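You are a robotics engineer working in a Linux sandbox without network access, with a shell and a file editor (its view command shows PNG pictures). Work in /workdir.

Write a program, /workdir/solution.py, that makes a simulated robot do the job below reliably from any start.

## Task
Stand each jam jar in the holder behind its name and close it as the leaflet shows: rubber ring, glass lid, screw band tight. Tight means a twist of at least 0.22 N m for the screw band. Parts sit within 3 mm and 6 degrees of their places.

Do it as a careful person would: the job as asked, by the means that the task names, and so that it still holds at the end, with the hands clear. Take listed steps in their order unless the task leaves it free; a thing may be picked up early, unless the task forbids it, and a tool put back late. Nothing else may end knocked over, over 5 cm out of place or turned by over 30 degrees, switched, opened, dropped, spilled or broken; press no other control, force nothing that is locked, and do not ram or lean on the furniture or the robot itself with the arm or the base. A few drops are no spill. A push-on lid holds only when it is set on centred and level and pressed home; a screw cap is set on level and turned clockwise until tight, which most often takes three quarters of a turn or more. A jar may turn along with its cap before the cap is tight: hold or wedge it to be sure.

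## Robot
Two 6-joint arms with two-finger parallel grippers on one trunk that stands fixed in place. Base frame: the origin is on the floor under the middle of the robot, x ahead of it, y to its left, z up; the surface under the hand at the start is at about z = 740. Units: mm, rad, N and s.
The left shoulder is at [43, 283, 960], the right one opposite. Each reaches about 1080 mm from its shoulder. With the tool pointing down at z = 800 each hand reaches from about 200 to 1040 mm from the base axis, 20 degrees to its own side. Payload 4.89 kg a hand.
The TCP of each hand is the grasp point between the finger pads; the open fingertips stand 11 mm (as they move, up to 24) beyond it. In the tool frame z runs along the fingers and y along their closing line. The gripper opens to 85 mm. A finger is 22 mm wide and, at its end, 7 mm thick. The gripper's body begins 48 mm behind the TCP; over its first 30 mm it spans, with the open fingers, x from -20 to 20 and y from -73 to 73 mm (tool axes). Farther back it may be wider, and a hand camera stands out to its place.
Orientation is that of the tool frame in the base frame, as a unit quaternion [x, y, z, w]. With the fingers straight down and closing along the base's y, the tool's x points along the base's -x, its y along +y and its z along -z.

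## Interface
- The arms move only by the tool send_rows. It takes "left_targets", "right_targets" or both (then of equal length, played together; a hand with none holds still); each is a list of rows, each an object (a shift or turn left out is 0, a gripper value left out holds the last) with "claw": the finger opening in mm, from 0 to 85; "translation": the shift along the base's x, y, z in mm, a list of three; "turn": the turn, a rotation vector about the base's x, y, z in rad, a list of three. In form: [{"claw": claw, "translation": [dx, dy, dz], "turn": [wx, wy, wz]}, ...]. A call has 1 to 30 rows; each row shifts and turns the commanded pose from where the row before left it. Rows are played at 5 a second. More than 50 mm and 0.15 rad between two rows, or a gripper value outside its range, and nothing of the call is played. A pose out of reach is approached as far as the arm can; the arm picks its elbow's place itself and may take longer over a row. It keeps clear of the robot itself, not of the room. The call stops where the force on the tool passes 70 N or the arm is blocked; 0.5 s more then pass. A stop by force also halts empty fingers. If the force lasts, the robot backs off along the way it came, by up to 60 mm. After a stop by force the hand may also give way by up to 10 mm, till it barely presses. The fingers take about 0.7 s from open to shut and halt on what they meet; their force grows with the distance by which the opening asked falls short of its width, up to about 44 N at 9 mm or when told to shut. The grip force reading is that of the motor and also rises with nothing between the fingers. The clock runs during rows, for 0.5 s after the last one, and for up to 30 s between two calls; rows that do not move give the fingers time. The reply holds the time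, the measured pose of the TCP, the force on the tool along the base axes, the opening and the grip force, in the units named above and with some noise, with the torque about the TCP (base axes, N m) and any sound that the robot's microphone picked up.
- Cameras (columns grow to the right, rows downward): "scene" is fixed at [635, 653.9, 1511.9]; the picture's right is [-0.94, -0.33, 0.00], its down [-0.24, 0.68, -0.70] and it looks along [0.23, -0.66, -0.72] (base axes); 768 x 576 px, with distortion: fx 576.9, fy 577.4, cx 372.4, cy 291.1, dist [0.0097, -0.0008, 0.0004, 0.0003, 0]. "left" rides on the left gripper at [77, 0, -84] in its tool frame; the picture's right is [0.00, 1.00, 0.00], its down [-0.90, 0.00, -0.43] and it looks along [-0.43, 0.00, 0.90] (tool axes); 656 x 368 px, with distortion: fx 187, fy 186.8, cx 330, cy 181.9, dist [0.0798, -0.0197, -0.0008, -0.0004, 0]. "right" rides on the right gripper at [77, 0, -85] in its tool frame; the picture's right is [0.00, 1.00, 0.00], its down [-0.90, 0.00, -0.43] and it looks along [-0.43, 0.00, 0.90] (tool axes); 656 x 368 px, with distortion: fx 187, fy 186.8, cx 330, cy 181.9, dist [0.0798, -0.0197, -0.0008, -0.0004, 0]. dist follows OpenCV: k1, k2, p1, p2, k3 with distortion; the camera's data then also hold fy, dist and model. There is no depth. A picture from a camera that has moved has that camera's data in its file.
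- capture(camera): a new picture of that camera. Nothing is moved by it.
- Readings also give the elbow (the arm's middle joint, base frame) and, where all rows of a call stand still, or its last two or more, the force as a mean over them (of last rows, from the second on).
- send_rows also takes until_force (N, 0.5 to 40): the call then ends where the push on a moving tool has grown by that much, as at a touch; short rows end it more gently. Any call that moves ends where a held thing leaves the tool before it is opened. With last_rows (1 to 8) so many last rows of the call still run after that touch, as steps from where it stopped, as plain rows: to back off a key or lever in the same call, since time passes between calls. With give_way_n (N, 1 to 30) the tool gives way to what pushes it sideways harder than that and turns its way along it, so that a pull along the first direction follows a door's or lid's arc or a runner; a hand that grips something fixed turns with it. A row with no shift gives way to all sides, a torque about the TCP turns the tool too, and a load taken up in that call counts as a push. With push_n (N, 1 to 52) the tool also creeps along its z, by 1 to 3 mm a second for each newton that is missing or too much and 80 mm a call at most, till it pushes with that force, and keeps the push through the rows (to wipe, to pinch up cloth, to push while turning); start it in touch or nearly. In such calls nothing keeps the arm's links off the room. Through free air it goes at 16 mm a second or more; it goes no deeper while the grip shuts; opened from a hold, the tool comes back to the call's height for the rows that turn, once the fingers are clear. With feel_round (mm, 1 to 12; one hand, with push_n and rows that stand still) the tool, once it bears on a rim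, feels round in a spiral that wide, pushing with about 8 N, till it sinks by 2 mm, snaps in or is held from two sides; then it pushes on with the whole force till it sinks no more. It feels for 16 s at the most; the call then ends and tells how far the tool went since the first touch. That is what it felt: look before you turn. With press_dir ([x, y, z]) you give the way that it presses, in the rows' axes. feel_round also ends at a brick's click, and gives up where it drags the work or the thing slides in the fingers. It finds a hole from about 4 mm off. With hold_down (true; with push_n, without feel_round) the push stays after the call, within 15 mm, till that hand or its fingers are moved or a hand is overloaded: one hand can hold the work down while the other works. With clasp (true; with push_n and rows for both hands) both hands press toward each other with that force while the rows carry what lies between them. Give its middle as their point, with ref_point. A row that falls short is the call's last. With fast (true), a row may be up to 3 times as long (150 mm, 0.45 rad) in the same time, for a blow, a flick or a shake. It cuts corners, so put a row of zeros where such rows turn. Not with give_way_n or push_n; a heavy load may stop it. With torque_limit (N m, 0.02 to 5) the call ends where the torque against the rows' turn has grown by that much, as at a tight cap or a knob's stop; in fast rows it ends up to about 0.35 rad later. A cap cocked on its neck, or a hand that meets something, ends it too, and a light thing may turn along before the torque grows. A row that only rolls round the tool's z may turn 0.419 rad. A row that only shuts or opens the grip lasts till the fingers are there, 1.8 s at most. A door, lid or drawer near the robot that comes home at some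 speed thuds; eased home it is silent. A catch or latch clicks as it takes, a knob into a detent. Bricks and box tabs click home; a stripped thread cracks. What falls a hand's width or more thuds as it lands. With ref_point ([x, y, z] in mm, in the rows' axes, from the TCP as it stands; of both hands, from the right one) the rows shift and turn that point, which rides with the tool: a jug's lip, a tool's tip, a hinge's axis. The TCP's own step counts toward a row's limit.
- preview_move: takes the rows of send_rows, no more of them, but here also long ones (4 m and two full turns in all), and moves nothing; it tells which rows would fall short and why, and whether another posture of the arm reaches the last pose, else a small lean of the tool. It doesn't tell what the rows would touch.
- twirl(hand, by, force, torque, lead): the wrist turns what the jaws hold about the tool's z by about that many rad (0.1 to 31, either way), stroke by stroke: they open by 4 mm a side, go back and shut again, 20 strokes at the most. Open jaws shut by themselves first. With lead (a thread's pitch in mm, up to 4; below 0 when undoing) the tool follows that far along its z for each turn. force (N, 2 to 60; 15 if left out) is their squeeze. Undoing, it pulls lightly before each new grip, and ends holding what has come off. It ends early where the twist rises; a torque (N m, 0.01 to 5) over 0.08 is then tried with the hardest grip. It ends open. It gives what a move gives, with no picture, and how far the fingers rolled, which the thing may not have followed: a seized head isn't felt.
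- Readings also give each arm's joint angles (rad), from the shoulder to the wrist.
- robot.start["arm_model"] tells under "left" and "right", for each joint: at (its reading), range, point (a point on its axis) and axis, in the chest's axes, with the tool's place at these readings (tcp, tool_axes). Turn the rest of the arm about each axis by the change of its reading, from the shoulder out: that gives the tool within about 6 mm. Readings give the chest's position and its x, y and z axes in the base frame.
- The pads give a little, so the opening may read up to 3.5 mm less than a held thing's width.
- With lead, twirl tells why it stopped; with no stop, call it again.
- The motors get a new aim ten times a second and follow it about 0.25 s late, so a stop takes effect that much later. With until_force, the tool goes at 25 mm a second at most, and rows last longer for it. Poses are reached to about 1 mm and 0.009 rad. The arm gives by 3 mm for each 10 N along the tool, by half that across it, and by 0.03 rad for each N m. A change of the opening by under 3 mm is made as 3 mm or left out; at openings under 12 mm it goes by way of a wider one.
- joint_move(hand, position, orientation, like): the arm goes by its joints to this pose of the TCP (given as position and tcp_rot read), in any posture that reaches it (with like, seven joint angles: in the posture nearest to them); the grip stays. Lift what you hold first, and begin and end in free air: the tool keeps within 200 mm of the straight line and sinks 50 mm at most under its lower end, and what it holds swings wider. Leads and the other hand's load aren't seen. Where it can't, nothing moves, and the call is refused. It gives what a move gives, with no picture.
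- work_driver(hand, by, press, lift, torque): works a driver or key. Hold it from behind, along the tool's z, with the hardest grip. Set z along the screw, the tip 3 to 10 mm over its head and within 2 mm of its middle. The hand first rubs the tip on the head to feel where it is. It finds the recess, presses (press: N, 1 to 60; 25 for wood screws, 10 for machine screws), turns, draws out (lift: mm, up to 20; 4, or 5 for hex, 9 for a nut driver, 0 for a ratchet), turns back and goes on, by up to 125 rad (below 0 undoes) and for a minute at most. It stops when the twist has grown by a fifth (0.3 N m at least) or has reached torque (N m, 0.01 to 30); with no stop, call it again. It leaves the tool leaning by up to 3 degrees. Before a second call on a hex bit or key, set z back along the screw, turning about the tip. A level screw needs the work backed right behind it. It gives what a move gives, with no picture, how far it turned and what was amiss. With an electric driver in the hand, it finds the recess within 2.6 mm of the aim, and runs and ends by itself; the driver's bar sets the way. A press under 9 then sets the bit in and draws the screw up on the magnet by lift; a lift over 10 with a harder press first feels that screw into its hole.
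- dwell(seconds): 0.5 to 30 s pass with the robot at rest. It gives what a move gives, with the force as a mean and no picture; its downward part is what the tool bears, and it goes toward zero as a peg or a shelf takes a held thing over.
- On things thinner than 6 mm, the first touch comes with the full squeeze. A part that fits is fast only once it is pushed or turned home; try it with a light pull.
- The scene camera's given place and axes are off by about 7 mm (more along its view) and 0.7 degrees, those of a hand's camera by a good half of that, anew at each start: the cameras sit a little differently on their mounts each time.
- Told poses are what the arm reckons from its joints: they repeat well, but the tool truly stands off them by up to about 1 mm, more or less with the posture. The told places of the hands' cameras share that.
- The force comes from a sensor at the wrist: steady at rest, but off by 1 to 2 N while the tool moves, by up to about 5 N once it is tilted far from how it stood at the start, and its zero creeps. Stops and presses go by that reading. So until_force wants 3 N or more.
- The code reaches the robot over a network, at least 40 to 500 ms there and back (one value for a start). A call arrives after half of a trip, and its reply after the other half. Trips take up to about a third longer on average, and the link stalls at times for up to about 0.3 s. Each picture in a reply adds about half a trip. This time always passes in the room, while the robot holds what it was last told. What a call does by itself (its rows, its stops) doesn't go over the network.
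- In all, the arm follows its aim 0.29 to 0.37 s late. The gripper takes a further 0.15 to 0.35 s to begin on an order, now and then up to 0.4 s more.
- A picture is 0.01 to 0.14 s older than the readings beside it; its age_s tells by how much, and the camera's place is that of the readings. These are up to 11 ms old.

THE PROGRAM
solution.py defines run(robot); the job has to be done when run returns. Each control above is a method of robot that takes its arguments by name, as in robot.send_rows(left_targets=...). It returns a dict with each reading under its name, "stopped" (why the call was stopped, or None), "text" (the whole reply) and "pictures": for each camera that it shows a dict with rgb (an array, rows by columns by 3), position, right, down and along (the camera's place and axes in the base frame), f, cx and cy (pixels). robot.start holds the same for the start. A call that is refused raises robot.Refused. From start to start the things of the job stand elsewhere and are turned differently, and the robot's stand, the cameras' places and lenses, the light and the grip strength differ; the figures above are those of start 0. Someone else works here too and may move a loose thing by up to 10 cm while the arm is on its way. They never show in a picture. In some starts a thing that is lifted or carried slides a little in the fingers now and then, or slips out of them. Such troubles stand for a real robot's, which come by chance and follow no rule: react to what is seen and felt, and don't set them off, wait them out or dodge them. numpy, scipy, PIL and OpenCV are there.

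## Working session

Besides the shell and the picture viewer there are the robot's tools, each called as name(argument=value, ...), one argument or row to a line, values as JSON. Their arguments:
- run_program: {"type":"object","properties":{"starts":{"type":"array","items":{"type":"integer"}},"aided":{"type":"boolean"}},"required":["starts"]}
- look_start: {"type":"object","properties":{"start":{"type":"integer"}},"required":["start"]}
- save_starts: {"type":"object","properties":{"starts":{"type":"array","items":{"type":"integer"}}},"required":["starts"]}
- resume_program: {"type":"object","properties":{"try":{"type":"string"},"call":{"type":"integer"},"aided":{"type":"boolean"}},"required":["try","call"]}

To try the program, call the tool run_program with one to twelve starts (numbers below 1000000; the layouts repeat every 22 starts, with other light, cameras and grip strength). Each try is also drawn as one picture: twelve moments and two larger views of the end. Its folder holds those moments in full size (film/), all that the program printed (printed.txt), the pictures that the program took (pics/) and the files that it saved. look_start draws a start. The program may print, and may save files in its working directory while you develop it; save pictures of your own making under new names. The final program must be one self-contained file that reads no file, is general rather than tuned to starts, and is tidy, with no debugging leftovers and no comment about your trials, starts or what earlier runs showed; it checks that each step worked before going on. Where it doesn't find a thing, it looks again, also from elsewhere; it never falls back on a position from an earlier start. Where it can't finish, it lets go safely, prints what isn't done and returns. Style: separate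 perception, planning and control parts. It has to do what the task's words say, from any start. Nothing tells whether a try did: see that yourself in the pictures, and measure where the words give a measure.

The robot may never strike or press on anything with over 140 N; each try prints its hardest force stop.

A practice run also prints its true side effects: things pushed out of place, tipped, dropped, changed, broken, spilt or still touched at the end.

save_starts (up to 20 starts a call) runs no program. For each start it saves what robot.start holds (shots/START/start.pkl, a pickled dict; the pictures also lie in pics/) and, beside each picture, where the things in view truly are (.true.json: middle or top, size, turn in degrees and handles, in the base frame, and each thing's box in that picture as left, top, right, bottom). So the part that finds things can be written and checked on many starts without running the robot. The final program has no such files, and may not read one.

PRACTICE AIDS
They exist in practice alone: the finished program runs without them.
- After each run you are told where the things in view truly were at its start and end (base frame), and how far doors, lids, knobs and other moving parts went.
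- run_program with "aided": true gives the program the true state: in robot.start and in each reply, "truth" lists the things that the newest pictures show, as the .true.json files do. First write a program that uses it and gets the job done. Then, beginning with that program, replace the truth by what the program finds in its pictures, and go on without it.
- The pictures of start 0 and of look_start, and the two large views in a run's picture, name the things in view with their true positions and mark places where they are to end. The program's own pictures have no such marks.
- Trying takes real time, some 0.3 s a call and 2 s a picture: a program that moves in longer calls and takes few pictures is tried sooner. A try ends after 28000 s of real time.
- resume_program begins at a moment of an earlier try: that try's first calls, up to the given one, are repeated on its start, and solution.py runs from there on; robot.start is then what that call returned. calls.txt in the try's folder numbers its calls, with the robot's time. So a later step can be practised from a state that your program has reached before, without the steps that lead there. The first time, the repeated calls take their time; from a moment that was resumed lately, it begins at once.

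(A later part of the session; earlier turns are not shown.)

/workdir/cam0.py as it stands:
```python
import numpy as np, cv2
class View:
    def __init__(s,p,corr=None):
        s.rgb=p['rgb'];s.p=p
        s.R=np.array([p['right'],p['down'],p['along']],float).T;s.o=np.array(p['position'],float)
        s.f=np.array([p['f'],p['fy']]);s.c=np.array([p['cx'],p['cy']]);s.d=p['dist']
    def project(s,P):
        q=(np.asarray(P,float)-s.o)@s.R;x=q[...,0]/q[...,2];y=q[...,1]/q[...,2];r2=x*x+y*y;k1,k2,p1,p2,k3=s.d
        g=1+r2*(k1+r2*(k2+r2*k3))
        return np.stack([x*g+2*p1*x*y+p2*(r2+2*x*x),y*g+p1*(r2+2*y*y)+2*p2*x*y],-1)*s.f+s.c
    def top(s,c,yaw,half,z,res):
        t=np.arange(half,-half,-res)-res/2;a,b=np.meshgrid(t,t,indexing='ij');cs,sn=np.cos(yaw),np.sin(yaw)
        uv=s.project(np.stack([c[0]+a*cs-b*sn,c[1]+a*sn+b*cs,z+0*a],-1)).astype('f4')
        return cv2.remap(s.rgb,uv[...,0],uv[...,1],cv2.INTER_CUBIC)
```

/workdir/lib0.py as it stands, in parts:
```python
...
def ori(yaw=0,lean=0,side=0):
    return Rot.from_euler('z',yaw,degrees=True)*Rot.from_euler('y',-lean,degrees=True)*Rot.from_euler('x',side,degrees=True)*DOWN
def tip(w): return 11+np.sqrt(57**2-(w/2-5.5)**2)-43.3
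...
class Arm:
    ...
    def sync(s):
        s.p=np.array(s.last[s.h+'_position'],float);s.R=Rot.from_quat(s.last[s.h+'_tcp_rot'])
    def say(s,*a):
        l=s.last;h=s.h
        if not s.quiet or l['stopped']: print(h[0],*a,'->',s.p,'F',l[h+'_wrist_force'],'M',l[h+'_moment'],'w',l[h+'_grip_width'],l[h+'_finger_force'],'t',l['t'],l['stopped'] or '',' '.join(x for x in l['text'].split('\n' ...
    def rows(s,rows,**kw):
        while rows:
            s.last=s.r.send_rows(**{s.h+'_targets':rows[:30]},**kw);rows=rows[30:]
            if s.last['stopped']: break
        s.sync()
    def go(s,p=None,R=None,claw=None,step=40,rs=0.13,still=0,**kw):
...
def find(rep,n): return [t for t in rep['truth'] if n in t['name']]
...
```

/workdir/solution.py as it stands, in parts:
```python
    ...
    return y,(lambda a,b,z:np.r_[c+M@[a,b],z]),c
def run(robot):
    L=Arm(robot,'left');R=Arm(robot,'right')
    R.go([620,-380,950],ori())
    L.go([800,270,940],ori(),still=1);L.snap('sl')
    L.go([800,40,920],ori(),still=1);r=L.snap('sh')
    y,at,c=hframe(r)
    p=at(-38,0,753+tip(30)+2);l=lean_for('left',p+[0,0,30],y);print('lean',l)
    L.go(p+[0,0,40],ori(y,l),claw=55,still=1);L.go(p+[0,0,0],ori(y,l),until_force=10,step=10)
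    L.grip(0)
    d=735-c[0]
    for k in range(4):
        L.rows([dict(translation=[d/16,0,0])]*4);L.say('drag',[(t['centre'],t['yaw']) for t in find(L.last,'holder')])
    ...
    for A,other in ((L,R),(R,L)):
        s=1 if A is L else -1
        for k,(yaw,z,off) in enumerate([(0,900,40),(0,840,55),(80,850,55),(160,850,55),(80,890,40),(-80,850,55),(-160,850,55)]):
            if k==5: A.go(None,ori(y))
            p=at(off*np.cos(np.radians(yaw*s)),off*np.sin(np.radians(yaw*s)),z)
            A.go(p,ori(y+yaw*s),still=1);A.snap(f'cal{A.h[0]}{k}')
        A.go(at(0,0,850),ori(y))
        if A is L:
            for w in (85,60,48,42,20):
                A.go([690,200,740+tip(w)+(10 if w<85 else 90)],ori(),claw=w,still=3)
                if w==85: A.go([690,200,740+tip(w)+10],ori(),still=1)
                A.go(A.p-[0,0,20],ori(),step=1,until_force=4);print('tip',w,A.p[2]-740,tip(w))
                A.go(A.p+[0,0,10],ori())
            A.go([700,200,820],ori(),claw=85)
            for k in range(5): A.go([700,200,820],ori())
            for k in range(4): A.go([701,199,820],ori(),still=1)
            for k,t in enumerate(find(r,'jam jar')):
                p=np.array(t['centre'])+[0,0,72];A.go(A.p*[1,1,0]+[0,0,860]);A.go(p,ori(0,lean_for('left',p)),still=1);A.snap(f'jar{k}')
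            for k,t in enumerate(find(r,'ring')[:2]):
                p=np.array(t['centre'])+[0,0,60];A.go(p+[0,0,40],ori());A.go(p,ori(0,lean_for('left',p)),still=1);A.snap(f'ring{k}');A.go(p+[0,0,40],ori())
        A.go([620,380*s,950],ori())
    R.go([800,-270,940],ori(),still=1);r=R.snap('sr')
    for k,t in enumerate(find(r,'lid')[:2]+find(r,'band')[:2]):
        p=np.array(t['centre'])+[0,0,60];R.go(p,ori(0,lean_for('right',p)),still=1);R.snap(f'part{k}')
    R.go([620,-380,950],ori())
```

```bash
cd /workdir; grep -n "" runs/006_start13/printed.txt | sed -n '4,13p;23,58p' | cut -c1-210 | grep -v "go \[690. 200. 7[6-9]\|go \[6[89].*7[67].\.*.\] e.*F \[-*0"
```

```text
4:lean 3
5:l go [872.5 -14.5 818.9] e0.26 -> [871.7 -13.9 819.2] F [0.7, 0.0, 0.9] M [0.0, 0.1, 0.01] w 55.2 0.0 t 8.9  
6:l go [872.5 -14.5 778.9] e0.36 -> [873.1 -14.  778.8] F [-0.4, 0.3, 0.6] M [-0.04, -0.06, 0.01] w 55.2 0.1 t 11.5  
7:l grip 0 -> [873.1 -14.  778.8] F [-1.8, 0.9, 1.6] M [-0.18, -0.23, -0.09] w 32.5 33.1 t 13.6  
8:l drag [([873.0, -2.0, 755.0], -74.0)] -> [832.4 -13.3 776.1] F [8.4, -0.4, 0.0] M [0.09, -0.05, -0.28] w 32.5 32.5 t 15.4  
9:l drag [([830.0, -1.0, 755.0], -74.0)] -> [787.8 -13.1 776.3] F [8.5, 0.6, 0.2] M [-0.01, 0.1, -0.15] w 32.5 32.3 t 17.1  
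10:l drag [([787.0, -1.0, 755.0], -74.0)] -> [745.1 -13.2 776.4] F [6.3, 0.8, -0.3] M [0.21, -0.18, 0.05] w 32.5 33.4 t 18.9  
11:l drag [([743.0, -1.0, 755.0], -74.0)] -> [700.2 -13.3 776.1] F [7.1, 0.8, -0.3] M [-0.35, -0.03, -0.09] w 32.5 32.4 t 20.6  
12:l grip 55 -> [700.1 -13.3 776.1] F [-0.2, -0.1, 0.1] M [0.04, -0.02, 0.01] w 55.2 0.2 t 23.0  
13:l go [700.1 -13.3 836.1] e0.00 -> [699.  -14.1 838.7] F [0.0, -0.4, 0.0] M [0.05, -0.01, 0.01] w 85.2 0.1 t 24.4  
23:l go [743.  -1. 850.] e0.47 -> [ 7.429e+02 -8.000e-01  8.508e+02] F [0.3, 0.0, -0.2] M [0.01, 0.04, 0.01] w 85.2 0.0 t 54.6  
24:l go [690.  200.  841.1] e0.47 -> [689.7 200.  841. ] F [-0.2, -0.9, 1.1] M [0.12, -0.05, 0.01] w 85.2 0.0 t 57.3  
26:l go [689.9 199.9 741. ] e0.26 -> [690.2 200.2 750.8] F [0.0, -0.9, 1.4] M [0.17, 0.03, 0.03] w 85.2 0.7 t 62.3 stopped in row 13 (left hand): the force on the tool changed by as much as was asked; the comma
27:tip 85 10.799999999999955 11.058966777357604
30:l go [690.  199.7 749.2] e0.43 -> [690.2 199.7 759.1] F [-1.0, -0.2, 0.6] M [0.02, -0.14, 0.03] w 60.0 0.3 t 68.5 stopped in row 12 (left hand): the force on the tool changed by as much as was asked; the com
31:tip 60 19.100000000000023 19.16600819958743
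34:l go [690.3 200.6 751.9] e0.41 -> [690.  200.7 761.4] F [0.7, -0.4, 0.4] M [0.04, 0.09, 0.03] w 48.0 0.3 t 75.0 stopped in row 14 (left hand): the force on the tool changed by as much as was asked; the comma
35:tip 48 21.399999999999977 21.614283821636732
38:l go [689.7 199.4 753.1] e0.32 -> [689.7 199.5 762.2] F [-0.3, -0.2, 0.6] M [0.02, -0.02, 0.01] w 42.0 0.1 t 81.3 stopped in row 13 (left hand): the force on the tool changed by as much as was asked; the com
39:tip 42 22.200000000000045 22.552073798535645
42:l go [689.8 199.4 754.5] e0.32 -> [689.7 199.1 764.2] F [-0.6, -0.2, 1.0] M [0.03, -0.1, 0.02] w 20.0 0.1 t 87.7 stopped in row 14 (left hand): the force on the tool changed by as much as was asked; the comm
43:tip 20 24.200000000000045 24.522090774627443
45:l go [700. 200. 820.] e0.38 -> [700.6 199.  819.9] F [0.0, 0.1, -0.8] M [-0.02, 0.01, 0.0] w 85.2 0.3 t 90.8  
46:l go [700. 200. 820.] e0.20 -> [700.  200.5 820.3] F [0.4, -0.3, -0.6] M [0.05, 0.06, 0.0] w 85.2 0.1 t 92.0  
47:l go [700. 200. 820.] e0.20 -> [699.8 200.5 820.2] F [0.5, -0.2, -0.6] M [0.04, 0.06, 0.0] w 85.2 0.1 t 93.1  
48:l go [700. 200. 820.] e0.20 -> [699.7 199.2 820.1] F [0.3, -0.4, -0.6] M [0.06, 0.05, 0.0] w 85.2 0.2 t 94.3  
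49:l go [700. 200. 820.] e0.58 -> [700.6 200.2 819.9] F [0.0, -0.1, 0.4] M [0.02, -0.01, 0.0] w 85.2 0.0 t 95.4  
50:l go [700. 200. 820.] e0.20 -> [699.7 200.4 820. ] F [0.7, 0.1, -1.3] M [-0.01, 0.08, 0.0] w 85.2 0.0 t 96.6  
51:l go [701. 199. 820.] e0.20 -> [701.2 198.5 820. ] F [-0.4, 0.1, -0.8] M [-0.02, -0.05, 0.0] w 85.2 0.0 t 97.9  
52:l go [701. 199. 820.] e0.38 -> [700.9 198.6 819.8] F [-0.6, -0.8, -0.6] M [0.11, -0.09, 0.0] w 85.2 0.1 t 99.3  
53:l go [701. 199. 820.] e0.20 -> [701.  199.5 820.2] F [-0.7, -1.0, -0.7] M [0.14, -0.09, 0.01] w 85.2 0.0 t 100.6  
54:l go [701. 199. 820.] e0.47 -> [700.9 199.5 820.1] F [-1.2, -0.4, -0.3] M [0.05, -0.17, 0.0] w 85.2 0.0 t 102.0  
55:l go [700.9 199.5 860. ] e0.00 -> [700.4 199.4 860. ] F [-0.4, -0.7, -0.4] M [0.1, -0.05, -0.01] w 85.2 0.1 t 103.1  
56:l go [930. 242. 855.] e0.11 -> [930.6 242.4 855. ] F [-0.2, -0.7, -0.6] M [0.1, -0.02, 0.0] w 85.2 0.0 t 105.5  
57:l go [930.6 242.4 860. ] e0.11 -> [930.4 242.2 860.4] F [-0.4, -0.1, 0.0] M [0.01, -0.06, 0.0] w 85.2 0.0 t 107.0  
58:l go [925. 163. 855.] e0.20 -> [924.7 162.7 854.6] F [0.2, -0.1, -0.3] M [0.01, 0.03, 0.0] w 85.2 0.0 t 108.7  
```

```bash
cd /workdir; sed -n 26p runs/006_start13/printed.txt | cut -c120-
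python3 - <<'E'
s=open('/workdir/solution.py').read()
a=s.index("            for w in (85,60");b=s.index("            for k,t in enumerate(find(r,'jam jar'))")
s=s[:a]+'''            A.go([700,200,820],ori(),claw=85)
            for name,d,n in [('zero',[0,0,0],3),('tiny',[.1,0,0],5),('dz',[0,0,-1],6),('dz5',[0,0,5],4),('x1',[1,0,0],4),('x-1',[-1,0,0],4)]:
                for k in range(n):
                    A.rows([dict(translation=d)]);A.say('N',name,A.last['left_tcp_rot'])
            for k in range(6):
                A.rows([dict(translation=[0,0,-1])]*2,until_force=5);A.say('N','guard',A.last['left_tcp_rot'])
            for k in range(3):
                A.last=robot.dwell(seconds=1);A.sync();A.say('N','dwell')
'''+s[b:]
s=s.replace("def run(robot):","def run(robot):\n    import contextlib\n    with open('log.txt','w') as f, contextlib.redirect_stdout(f): run2(robot)\ndef run2(robot):")
open('/workdir/solution.py','w').write(s)
E
```

```text
 in row 13 (left hand): the force on the tool changed by as much as was asked; the commanded pose now lies on the row's line, as far along as the tool got stopped in row 13 (left hand): the force on the tool changed by as much as was asked; the commanded pose now lies on the row's line, as far along as the tool got
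```

run_program(
  starts=[2,5,8,17],
  aided=true,
)

```text
start 2: the program ran to its end; ended at 166 s after 115 calls; force stops 0; side effects: none; picture: runs/007_start2/film.png
truly, at the start (base frame, mm): marble jar holder middle [924.0, 56.0, 755.0], turned -83.0 degrees; strawberry jam jar middle [937.0, 293.0, 783.0], turned -86.0 degrees; apricot jam jar middle [943.0, 214.0, 783.0], turned -86.0 degrees; plum jam jar middle [925.0, 453.0, 783.0], turned -86.0 degrees; gooseberry jam jar middle [931.0, 373.0, 783.0], turned -86.0 degrees; rubber ring middle [843.0, 447.0, 762.0], turned -86.0 degrees; rubber ring middle [849.0, 367.0, 762.0], turned -86.0 degrees; rubber ring middle [855.0, 287.0, 762.0], turned -86.0 degrees; rubber ring middle [861.0, 208.0, 762.0], turned -86.0 degrees; glass lid middle [822.0, -95.0, 753.0], turned -91.0 degrees; glass lid middle [820.0, -175.0, 753.0], turned -91.0 degrees; glass lid middle [819.0, -255.0, 753.0], turned -91.0 degrees; glass lid middle [818.0, -335.0, 753.0], turned -91.0 degrees; screw band middle [904.0, -96.0, 762.0], turned 179.0 degrees; screw band middle [902.0, -176.0, 762.0], turned 179.0 degrees; screw band middle [901.0, -256.0, 762.0], turned 179.0 degrees
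truly, at the end (base frame, mm): marble jar holder middle [808.0, 44.0, 755.0], turned -82.0 degrees; strawberry jam jar middle [937.0, 293.0, 783.0], turned -86.0 degrees; apricot jam jar middle [943.0, 214.0, 783.0], turned -86.0 degrees; plum jam jar middle [925.0, 453.0, 783.0], turned -86.0 degrees; gooseberry jam jar middle [931.0, 373.0, 783.0], turned -86.0 degrees; rubber ring middle [843.0, 447.0, 762.0], turned -86.0 degrees; rubber ring middle [849.0, 367.0, 762.0], turned -86.0 degrees; rubber ring middle [855.0, 287.0, 762.0], turned -86.0 degrees; rubber ring middle [861.0, 208.0, 762.0], turned -86.0 degrees; glass lid middle [822.0, -95.0, 753.0], turned -91.0 degrees; glass lid middle [820.0, -175.0, 753.0], turned -91.0 degrees; glass lid middle [819.0, -255.0, 753.0], turned -91.0 degrees; glass lid middle [818.0, -335.0, 753.0], turned -91.0 degrees; screw band middle [904.0, -96.0, 762.0], turned 179.0 degrees; screw band middle [902.0, -176.0, 762.0], turned 179.0 degrees; screw band middle [901.0, -256.0, 762.0], turned 179.0 degrees

start 5: the program ran to its end; ended at 165 s after 115 calls; force stops 0; side effects: none; picture: runs/007_start5/film.png
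truly, at the start (base frame, mm): marble jar holder middle [933.0, -1.0, 755.0], turned -92.0 degrees; strawberry jam jar middle [907.0, 232.0, 783.0], turned -107.0 degrees; apricot jam jar middle [877.0, 140.0, 783.0], turned -110.0 degrees; plum jam jar middle [954.0, 385.0, 783.0], turned -107.0 degrees; gooseberry jam jar middle [931.0, 309.0, 783.0], turned -107.0 degrees; rubber ring middle [876.0, 409.0, 762.0], turned -107.0 degrees; rubber ring middle [852.0, 333.0, 762.0], turned -107.0 degrees; rubber ring middle [829.0, 256.0, 762.0], turned -107.0 degrees; rubber ring middle [805.0, 180.0, 762.0], turned -107.0 degrees; glass lid middle [833.0, -151.0, 753.0], turned -95.0 degrees; glass lid middle [826.0, -230.0, 753.0], turned -95.0 degrees; glass lid middle [818.0, -310.0, 753.0], turned -95.0 degrees; glass lid middle [811.0, -390.0, 753.0], turned -95.0 degrees; screw band middle [915.0, -158.0, 762.0], turned 175.0 degrees; screw band middle [907.0, -238.0, 762.0], turned 175.0 degrees; screw band middle [900.0, -318.0, 762.0], turned 175.0 degrees
truly, at the end (base frame, mm): marble jar holder middle [745.0, 0.0, 755.0], turned -92.0 degrees; strawberry jam jar middle [907.0, 232.0, 783.0], turned -107.0 degrees; apricot jam jar middle [877.0, 140.0, 783.0], turned -110.0 degrees; plum jam jar middle [954.0, 385.0, 783.0], turned -107.0 degrees; gooseberry jam jar middle [931.0, 309.0, 783.0], turned -107.0 degrees; rubber ring middle [876.0, 409.0, 762.0], turned -107.0 degrees; rubber ring middle [852.0, 333.0, 762.0], turned -107.0 degrees; rubber ring middle [829.0, 256.0, 762.0], turned -107.0 degrees; rubber ring middle [805.0, 180.0, 762.0], turned -107.0 degrees; glass lid middle [833.0, -151.0, 753.0], turned -95.0 degrees; glass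 lid middle [826.0, -230.0, 753.0], turned -95.0 degrees; glass lid middle [818.0, -310.0, 753.0], turned -95.0 degrees; glass lid middle [811.0, -390.0, 753.0], turned -95.0 degrees; screw band middle [915.0, -158.0, 762.0], turned 175.0 degrees; screw band middle [907.0, -238.0, 762.0], turned 175.0 degrees; screw band middle [900.0, -318.0, 762.0], turned 175.0 degrees

start 8: the program ran to its end; ended at 182 s after 115 calls; force stops 0; side effects: none; picture: runs/007_start8/film.png
truly, at the start (base frame, mm): marble jar holder middle [918.0, 62.0, 755.0], turned -100.0 degrees; strawberry jam jar middle [953.0, 311.0, 783.0], turned 175.0 degrees; apricot jam jar middle [939.0, 215.0, 783.0], turned -90.0 degrees; plum jam jar middle [936.0, 447.0, 783.0], turned -125.0 degrees; gooseberry jam jar middle [939.0, 375.0, 783.0], turned -90.0 degrees; rubber ring middle [857.0, 455.0, 762.0], turned -90.0 degrees; rubber ring middle [857.0, 375.0, 762.0], turned -90.0 degrees; rubber ring middle [857.0, 295.0, 762.0], turned -90.0 degrees; rubber ring middle [857.0, 215.0, 762.0], turned -90.0 degrees; glass lid middle [846.0, -97.0, 753.0], turned -86.0 degrees; glass lid middle [851.0, -176.0, 753.0], turned -86.0 degrees; glass lid middle [857.0, -256.0, 753.0], turned -86.0 degrees; glass lid middle [862.0, -336.0, 753.0], turned -86.0 degrees; screw band middle [928.0, -91.0, 762.0], turned -176.0 degrees; screw band middle [933.0, -171.0, 762.0], turned -176.0 degrees; screw band middle [938.0, -251.0, 762.0], turned -176.0 degrees
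truly, at the end (base frame, mm): marble jar holder middle [744.0, 63.0, 755.0], turned -100.0 degrees; strawberry jam jar middle [953.0, 311.0, 783.0], turned 175.0 degrees; apricot jam jar middle [939.0, 215.0, 783.0], turned -90.0 degrees; plum jam jar middle [936.0, 447.0, 783.0], turned -125.0 degrees; gooseberry jam jar middle [939.0, 375.0, 783.0], turned -90.0 degrees; rubber ring middle [857.0, 455.0, 762.0], turned -90.0 degrees; rubber ring middle [857.0, 375.0, 762.0], turned -90.0 degrees; rubber ring middle [857.0, 295.0, 762.0], turned -90.0 degrees; rubber ring middle [857.0, 215.0, 762.0], turned -90.0 degrees; glass lid middle [846.0, -97.0, 753.0], turned -86.0 degrees; glass lid middle [857.0, -256.0, 753.0], turned -86.0 degrees; glass lid middle [862.0, -336.0, 753.0], turned -86.0 degrees; screw band middle [928.0, -91.0, 762.0], turned -176.0 degrees; screw band middle [933.0, -171.0, 762.0], turned -176.0 degrees; screw band middle [938.0, -251.0, 762.0], turned -176.0 degrees; screw band middle [944.0, -331.0, 762.0], turned -176.0 degrees

start 17: the program ran to its end; ended at 160 s after 115 calls; force stops 0; side effects: none; picture: runs/007_start17/film.png
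truly, at the start (base frame, mm): marble jar holder middle [911.0, -56.0, 755.0], turned -89.0 degrees; strawberry jam jar middle [924.0, 176.0, 783.0], turned -86.0 degrees; apricot jam jar middle [942.0, 116.0, 783.0], turned -82.0 degrees; plum jam jar middle [913.0, 368.0, 783.0], turned 11.0 degrees; gooseberry jam jar middle [918.0, 274.0, 783.0], turned -82.0 degrees; rubber ring middle [826.0, 341.0, 762.0], turned -82.0 degrees; rubber ring middle [837.0, 262.0, 762.0], turned -82.0 degrees; rubber ring middle [849.0, 183.0, 762.0], turned -82.0 degrees; rubber ring middle [860.0, 104.0, 762.0], turned -82.0 degrees; glass lid middle [853.0, -203.0, 753.0], turned -88.0 degrees; glass lid middle [855.0, -283.0, 753.0], turned -88.0 degrees; glass lid middle [858.0, -363.0, 753.0], turned -88.0 degrees; glass lid middle [861.0, -443.0, 753.0], turned -88.0 degrees; screw band middle [935.0, -201.0, 762.0], turned -178.0 degrees; screw band middle [937.0, -281.0, 762.0], turned -178.0 degrees; screw band middle [940.0, -360.0, 762.0], turned -178.0 degrees
truly, at the end (base frame, mm): marble jar holder middle [746.0, -55.0, 755.0], turned -89.0 degrees; strawberry jam jar middle [924.0, 176.0, 783.0], turned -86.0 degrees; apricot jam jar middle [942.0, 116.0, 783.0], turned -82.0 degrees; plum jam jar middle [913.0, 368.0, 783.0], turned 11.0 degrees; gooseberry jam jar middle [918.0, 274.0, 783.0], turned -82.0 degrees; rubber ring middle [826.0, 341.0, 762.0], turned -82.0 degrees; rubber ring middle [837.0, 262.0, 762.0], turned -82.0 degrees; rubber ring middle [849.0, 183.0, 762.0], turned -82.0 degrees; rubber ring middle [860.0, 104.0, 762.0], turned -82.0 degrees; glass lid middle [853.0, -203.0, 753.0], turned -88.0 degrees; glass lid middle [855.0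, -283.0, 753.0], turned -88.0 degrees; glass lid middle [858.0, -363.0, 753.0], turned -88.0 degrees; glass lid middle [861.0, -443.0, 753.0], turned -88.0 degrees; screw band middle [935.0, -201.0, 762.0], turned -178.0 degrees; screw band middle [937.0, -281.0, 762.0], turned -178.0 degrees; screw band middle [940.0, -360.0, 762.0], turned -178.0 degrees
```

```bash
cd /workdir; sed -n '2,12p' runs/007_start2/log.txt | cut -c1-230; grep -h " N " runs/007_start5/log.txt | sed 's/ F .*//' | paste - - | cut -c1-200; for s in 2 5 8 17; do grep -h "drag" runs/007_start$s/log.txt | sed 's/.* F//;s/ w .*//' | tr '\n' ' '; echo; done
```

```text
l go [800. 270. 940.] e0.00 -> [799.5 269.7 939.5] F [-0.4, 0.4, -0.3] M [-0.06, -0.06, 0.01] w 85.3 0.0 t 3.6  
l go [800.  40. 920.] e0.00 -> [800.1  39.9 920.9] F [-0.7, 0.1, 0.7] M [-0.02, -0.1, 0.01] w 85.3 0.1 t 6.0  
lean 0
l go [886.3  51.4 818.9] e0.16 -> [886.1  52.  818.8] F [-0.4, -0.5, 0.5] M [0.08, -0.08, 0.02] w 55.1 0.1 t 8.1  
l go [886.3  51.4 778.9] e0.16 -> [886.1  50.9 779.2] F [0.1, -0.6, 0.9] M [0.09, 0.01, 0.03] w 55.1 0.0 t 10.5  
l grip 0 -> [886.1  52.1 779.5] F [-2.6, 2.9, 3.6] M [0.2, 0.11, -0.08] w 32.5 21.2 t 12.5  
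l drag [([885.0, 57.0, 755.0], -83.0)] -> [842.   52.2 778. ] F [8.7, 0.5, 0.5] M [0.18, -0.21, 0.04] w 32.5 20.7 t 14.1  
l drag [([837.0, 57.0, 755.0], -83.0)] -> [794.6  52.2 777.5] F [9.2, 0.1, 0.9] M [0.1, 0.05, -0.11] w 32.5 20.9 t 15.7  
l drag [([790.0, 57.0, 755.0], -83.0)] -> [747.   51.8 777.4] F [9.1, 0.5, 0.6] M [-0.06, -0.22, -0.01] w 32.5 20.8 t 17.2  
l drag [([744.0, 57.0, 755.0], -83.0)] -> [700.6  52.2 777.6] F [9.9, 0.5, 0.5] M [0.06, 0.0, -0.13] w 32.5 20.3 t 18.9  
l grip 55 -> [700.3  52.2 777.6] F [-0.1, 0.2, 0.5] M [-0.02, -0.02, 0.01] w 55.1 0.0 t 21.3  
l N zero [-0.001, 1.0, 0.001, 0.003] -> [699.4 199.6 820.3]	l N zero [-0.001, 1.0, 0.0, 0.003] -> [699.4 199.5 820.3]
l N zero [-0.001, 1.0, 0.0, 0.003] -> [699.4 199.5 820.3]	l N tiny [-0.001, 1.0, 0.0, 0.003] -> [699.4 199.5 820.3]
l N tiny [-0.001, 1.0, 0.0, 0.003] -> [699.4 199.5 820.3]	l N tiny [-0.001, 1.0, 0.0, 0.003] -> [699.4 199.5 820.3]
l N tiny [-0.001, 1.0, 0.0, 0.003] -> [699.4 199.5 820.3]	l N tiny [-0.001, 1.0, 0.0, 0.003] -> [699.4 199.5 820.3]
l N dz [-0.001, 1.0, 0.0, 0.003] -> [700.5 198.9 819.2]	l N dz [-0.001, 1.0, 0.0, 0.003] -> [700.3 199.1 818.5]
l N dz [-0.001, 1.0, 0.0, 0.003] -> [700.2 199.  817.5]	l N dz [-0.001, 1.0, 0.0, 0.003] -> [700.1 198.9 816.2]
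l N dz [-0.001, 1.0, 0.0, 0.003] -> [700.5 198.9 815.2]	l N dz [-0.001, 1.0, 0.0, 0.003] -> [700.7 200.  814.3]
l N dz5 [-0.001, 1.0, 0.0, 0.003] -> [700.6 199.8 819.3]	l N dz5 [-0.001, 1.0, 0.0, 0.003] -> [700.5 199.8 824.2]
l N dz5 [-0.001, 1.0, 0.0, 0.003] -> [699.9 200.1 829. ]	l N dz5 [-0.001, 1.0, 0.0, 0.003] -> [699.7 200.2 833.7]
l N x1 [-0.001, 1.0, 0.001, 0.003] -> [700.5 199.6 833.6]	l N x1 [-0.001, 1.0, 0.001, 0.003] -> [701.6 199.3 833.6]
l N x1 [-0.001, 1.0, 0.0, 0.002] -> [703.1 199.8 833.6]	l N x1 [-0.001, 1.0, 0.001, 0.003] -> [703.8 199.2 834.4]
l N x-1 [-0.001, 1.0, 0.0, 0.003] -> [703.1 199.8 834.7]	l N x-1 [-0.001, 1.0, 0.0, 0.003] -> [702.1 200.1 833.5]
l N x-1 [-0.001, 1.0, 0.001, 0.003] -> [701.5 199.2 833.7]	l N x-1 [-0.001, 1.0, 0.0, 0.003] -> [700.7 199.6 833.7]
l N guard [-0.001, 1.0, 0.0, 0.003] -> [700.4 199.7 832.5]	l N guard [-0.001, 1.0, 0.0, 0.003] -> [700.6 199.6 830.3]
l N guard [-0.001, 1.0, 0.0, 0.003] -> [700.6 199.6 828.3]	l N guard [-0.001, 1.0, 0.0, 0.003] -> [699.6 200.  826.1]
l N guard [-0.001, 1.0, 0.0, 0.003] -> [699.7 199.9 824. ]	l N guard [-0.001, 1.0, 0.0, 0.003] -> [699.9 199.9 822. ]
l N dwell -> [699.9 199.9 822.1]	l N dwell -> [699.9 199.9 822.1]
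l N dwell -> [699.9 199.9 822.1]	
 [8.7, 0.5, 0.5] M [0.18, -0.21, 0.04]  [9.2, 0.1, 0.9] M [0.1, 0.05, -0.11]  [9.1, 0.5, 0.6] M [-0.06, -0.22, -0.01]  [9.9, 0.5, 0.5] M [0.06, 0.0, -0.13] 
 [8.7, 1.0, 0.2] M [0.12, -0.19, -0.01]  [9.0, 1.2, -0.2] M [0.15, 0.12, -0.02]  [9.2, 0.0, 0.1] M [0.41, -0.1, -0.15]  [8.8, 2.7, 0.0] M [-0.04, 0.11, -0.01] 
 [10.2, 0.4, -0.6] M [0.11, -0.09, 0.14]  [9.9, 0.8, 0.0] M [0.11, -0.06, 0.16]  [9.9, -0.5, 0.3] M [0.32, -0.07, 0.12]  [9.0, 0.6, 0.4] M [0.25, -0.11, 0.0] 
 [7.1, 0.0, -0.1] M [0.09, -0.33, -0.04]  [7.6, 1.1, 0.4] M [0.11, -0.13, 0.03]  [8.2, 3.4, -0.5] M [0.09, -0.14, -0.13]  [9.7, 1.8, -0.6] M [0.0, -0.28, 0.11] 
```

```bash
cd /workdir
python3 -c "
from cam0 import *
import pickle
from scipy.spatial.transform import Rotation as Rot
np.set_printoptions(precision=2,suppress=True,linewidth=200)
rows=[]
for d in ('006_start13','007_start2','007_start5','007_start8','007_start17'):
    o=[]
    for n in ('jar0','jar2','ring0','part0','part1','part2','part3'):
        r=pickle.load(open(f'runs/{d}/{n}.pkl','rb'));h=list(r['pictures'])[0];v=View(r['pictures'][h]);p=np.array(r['state'][h+'_position'])
        if n in('jar0','ring0','part0'): print(Rot.from_quat(r['state'][h+'_tcp_rot']).inv().apply(v.o-p),end=' ')
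        u=v.project(p-[0,0,57]).astype(int);o.append(cv2.resize(v.rgb[u[1]-42:u[1]+42,u[0]-42:u[0]+42][::-1,::-1],(220,220),interpolation=cv2.INTER_CUBIC))
    print([t['centre'] for n in ('call0','call3','call6','jar0','calr0') for t in pickle.load(open(f'runs/{d}/{n}.pkl','rb'))['truth'] if 'holder' in t['name']] if d=='007_start2' else '')
    rows.append(np.hstack(o))
cv2.imwrite('v/a.png',np.vstack(rows)[...,::-1])
"; grep -n "go" runs/007_start2/log.txt | sed -n 6,12p | cut -c1-150
```

```text
[ 76.6   -1.77 -84.4 ] [ 76.33  -1.38 -84.76] [ 76.06   1.88 -83.85] 
[ 77.74   0.84 -84.59] [ 77.37   0.69 -84.55] [ 76.99  -1.51 -83.86] [[743.0, 57.0, 755.0], [743.0, 57.0, 755.0], [743.0, 57.0, 755.0], [808.0, 44.0, 755.0], [808.0, 44.0, 755.0]]
[ 77.27   0.62 -84.34] [ 77.13   1.02 -84.55] [ 77.83  -1.35 -84.15] 
[ 75.57   0.32 -84.55] [ 75.77   0.82 -84.55] [ 78.83   0.06 -83.66] 
[ 75.96  -0.99 -84.6 ] [ 77.35  -1.17 -84.47] [ 75.9    1.62 -83.6 ] 
13:l go [700.3  52.2 837.6] e0.41 -> [697.9  51.  838.9] F [0.0, 0.2, -0.2] M [-0.04, 0.0, 0.0] w 85.3 0.0 t 22.5  
15:l go [782.7  61.9 900. ] e0.34 -> [782.1  62.  899.9] F [-0.3, 0.2, 0.5] M [-0.02, -0.04, 0.01] w 85.3 0.1 t 24.1  
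16:l go [797.6  63.7 840. ] e0.26 -> [797.6  63.9 840.3] F [0.2, 0.0, 0.4] M [0.01, 0.03, 0.0] w 85.3 0.1 t 25.7  
17:l go [745.9 111.9 850. ] e0.48 -> [745.9 112.4 850.1] F [-0.2, 0.4, 0.3] M [-0.05, -0.05, 0.0] w 85.3 0.1 t 29.2  
18:l go [689.4  69.4 850. ] e9.18 -> [696.4  75.7 850.2] F [0.3, 0.3, 0.0] M [-0.05, 0.03, 0.01] w 85.3 0.0 t 32.4  
19:l go [745.1  96.9 890. ] e0.40 -> [745.6  96.8 890.2] F [-0.4, -0.8, 0.3] M [0.1, -0.07, -0.01] w 85.3 0.0 t 35.7  
20:l go [745.6  96.8 890.2] e0.38 -> [745.6  96.7 890. ] F [-0.4, 0.1, 0.6] M [-0.01, -0.06, 0.01] w 85.3 0.0 t 38.9  
```

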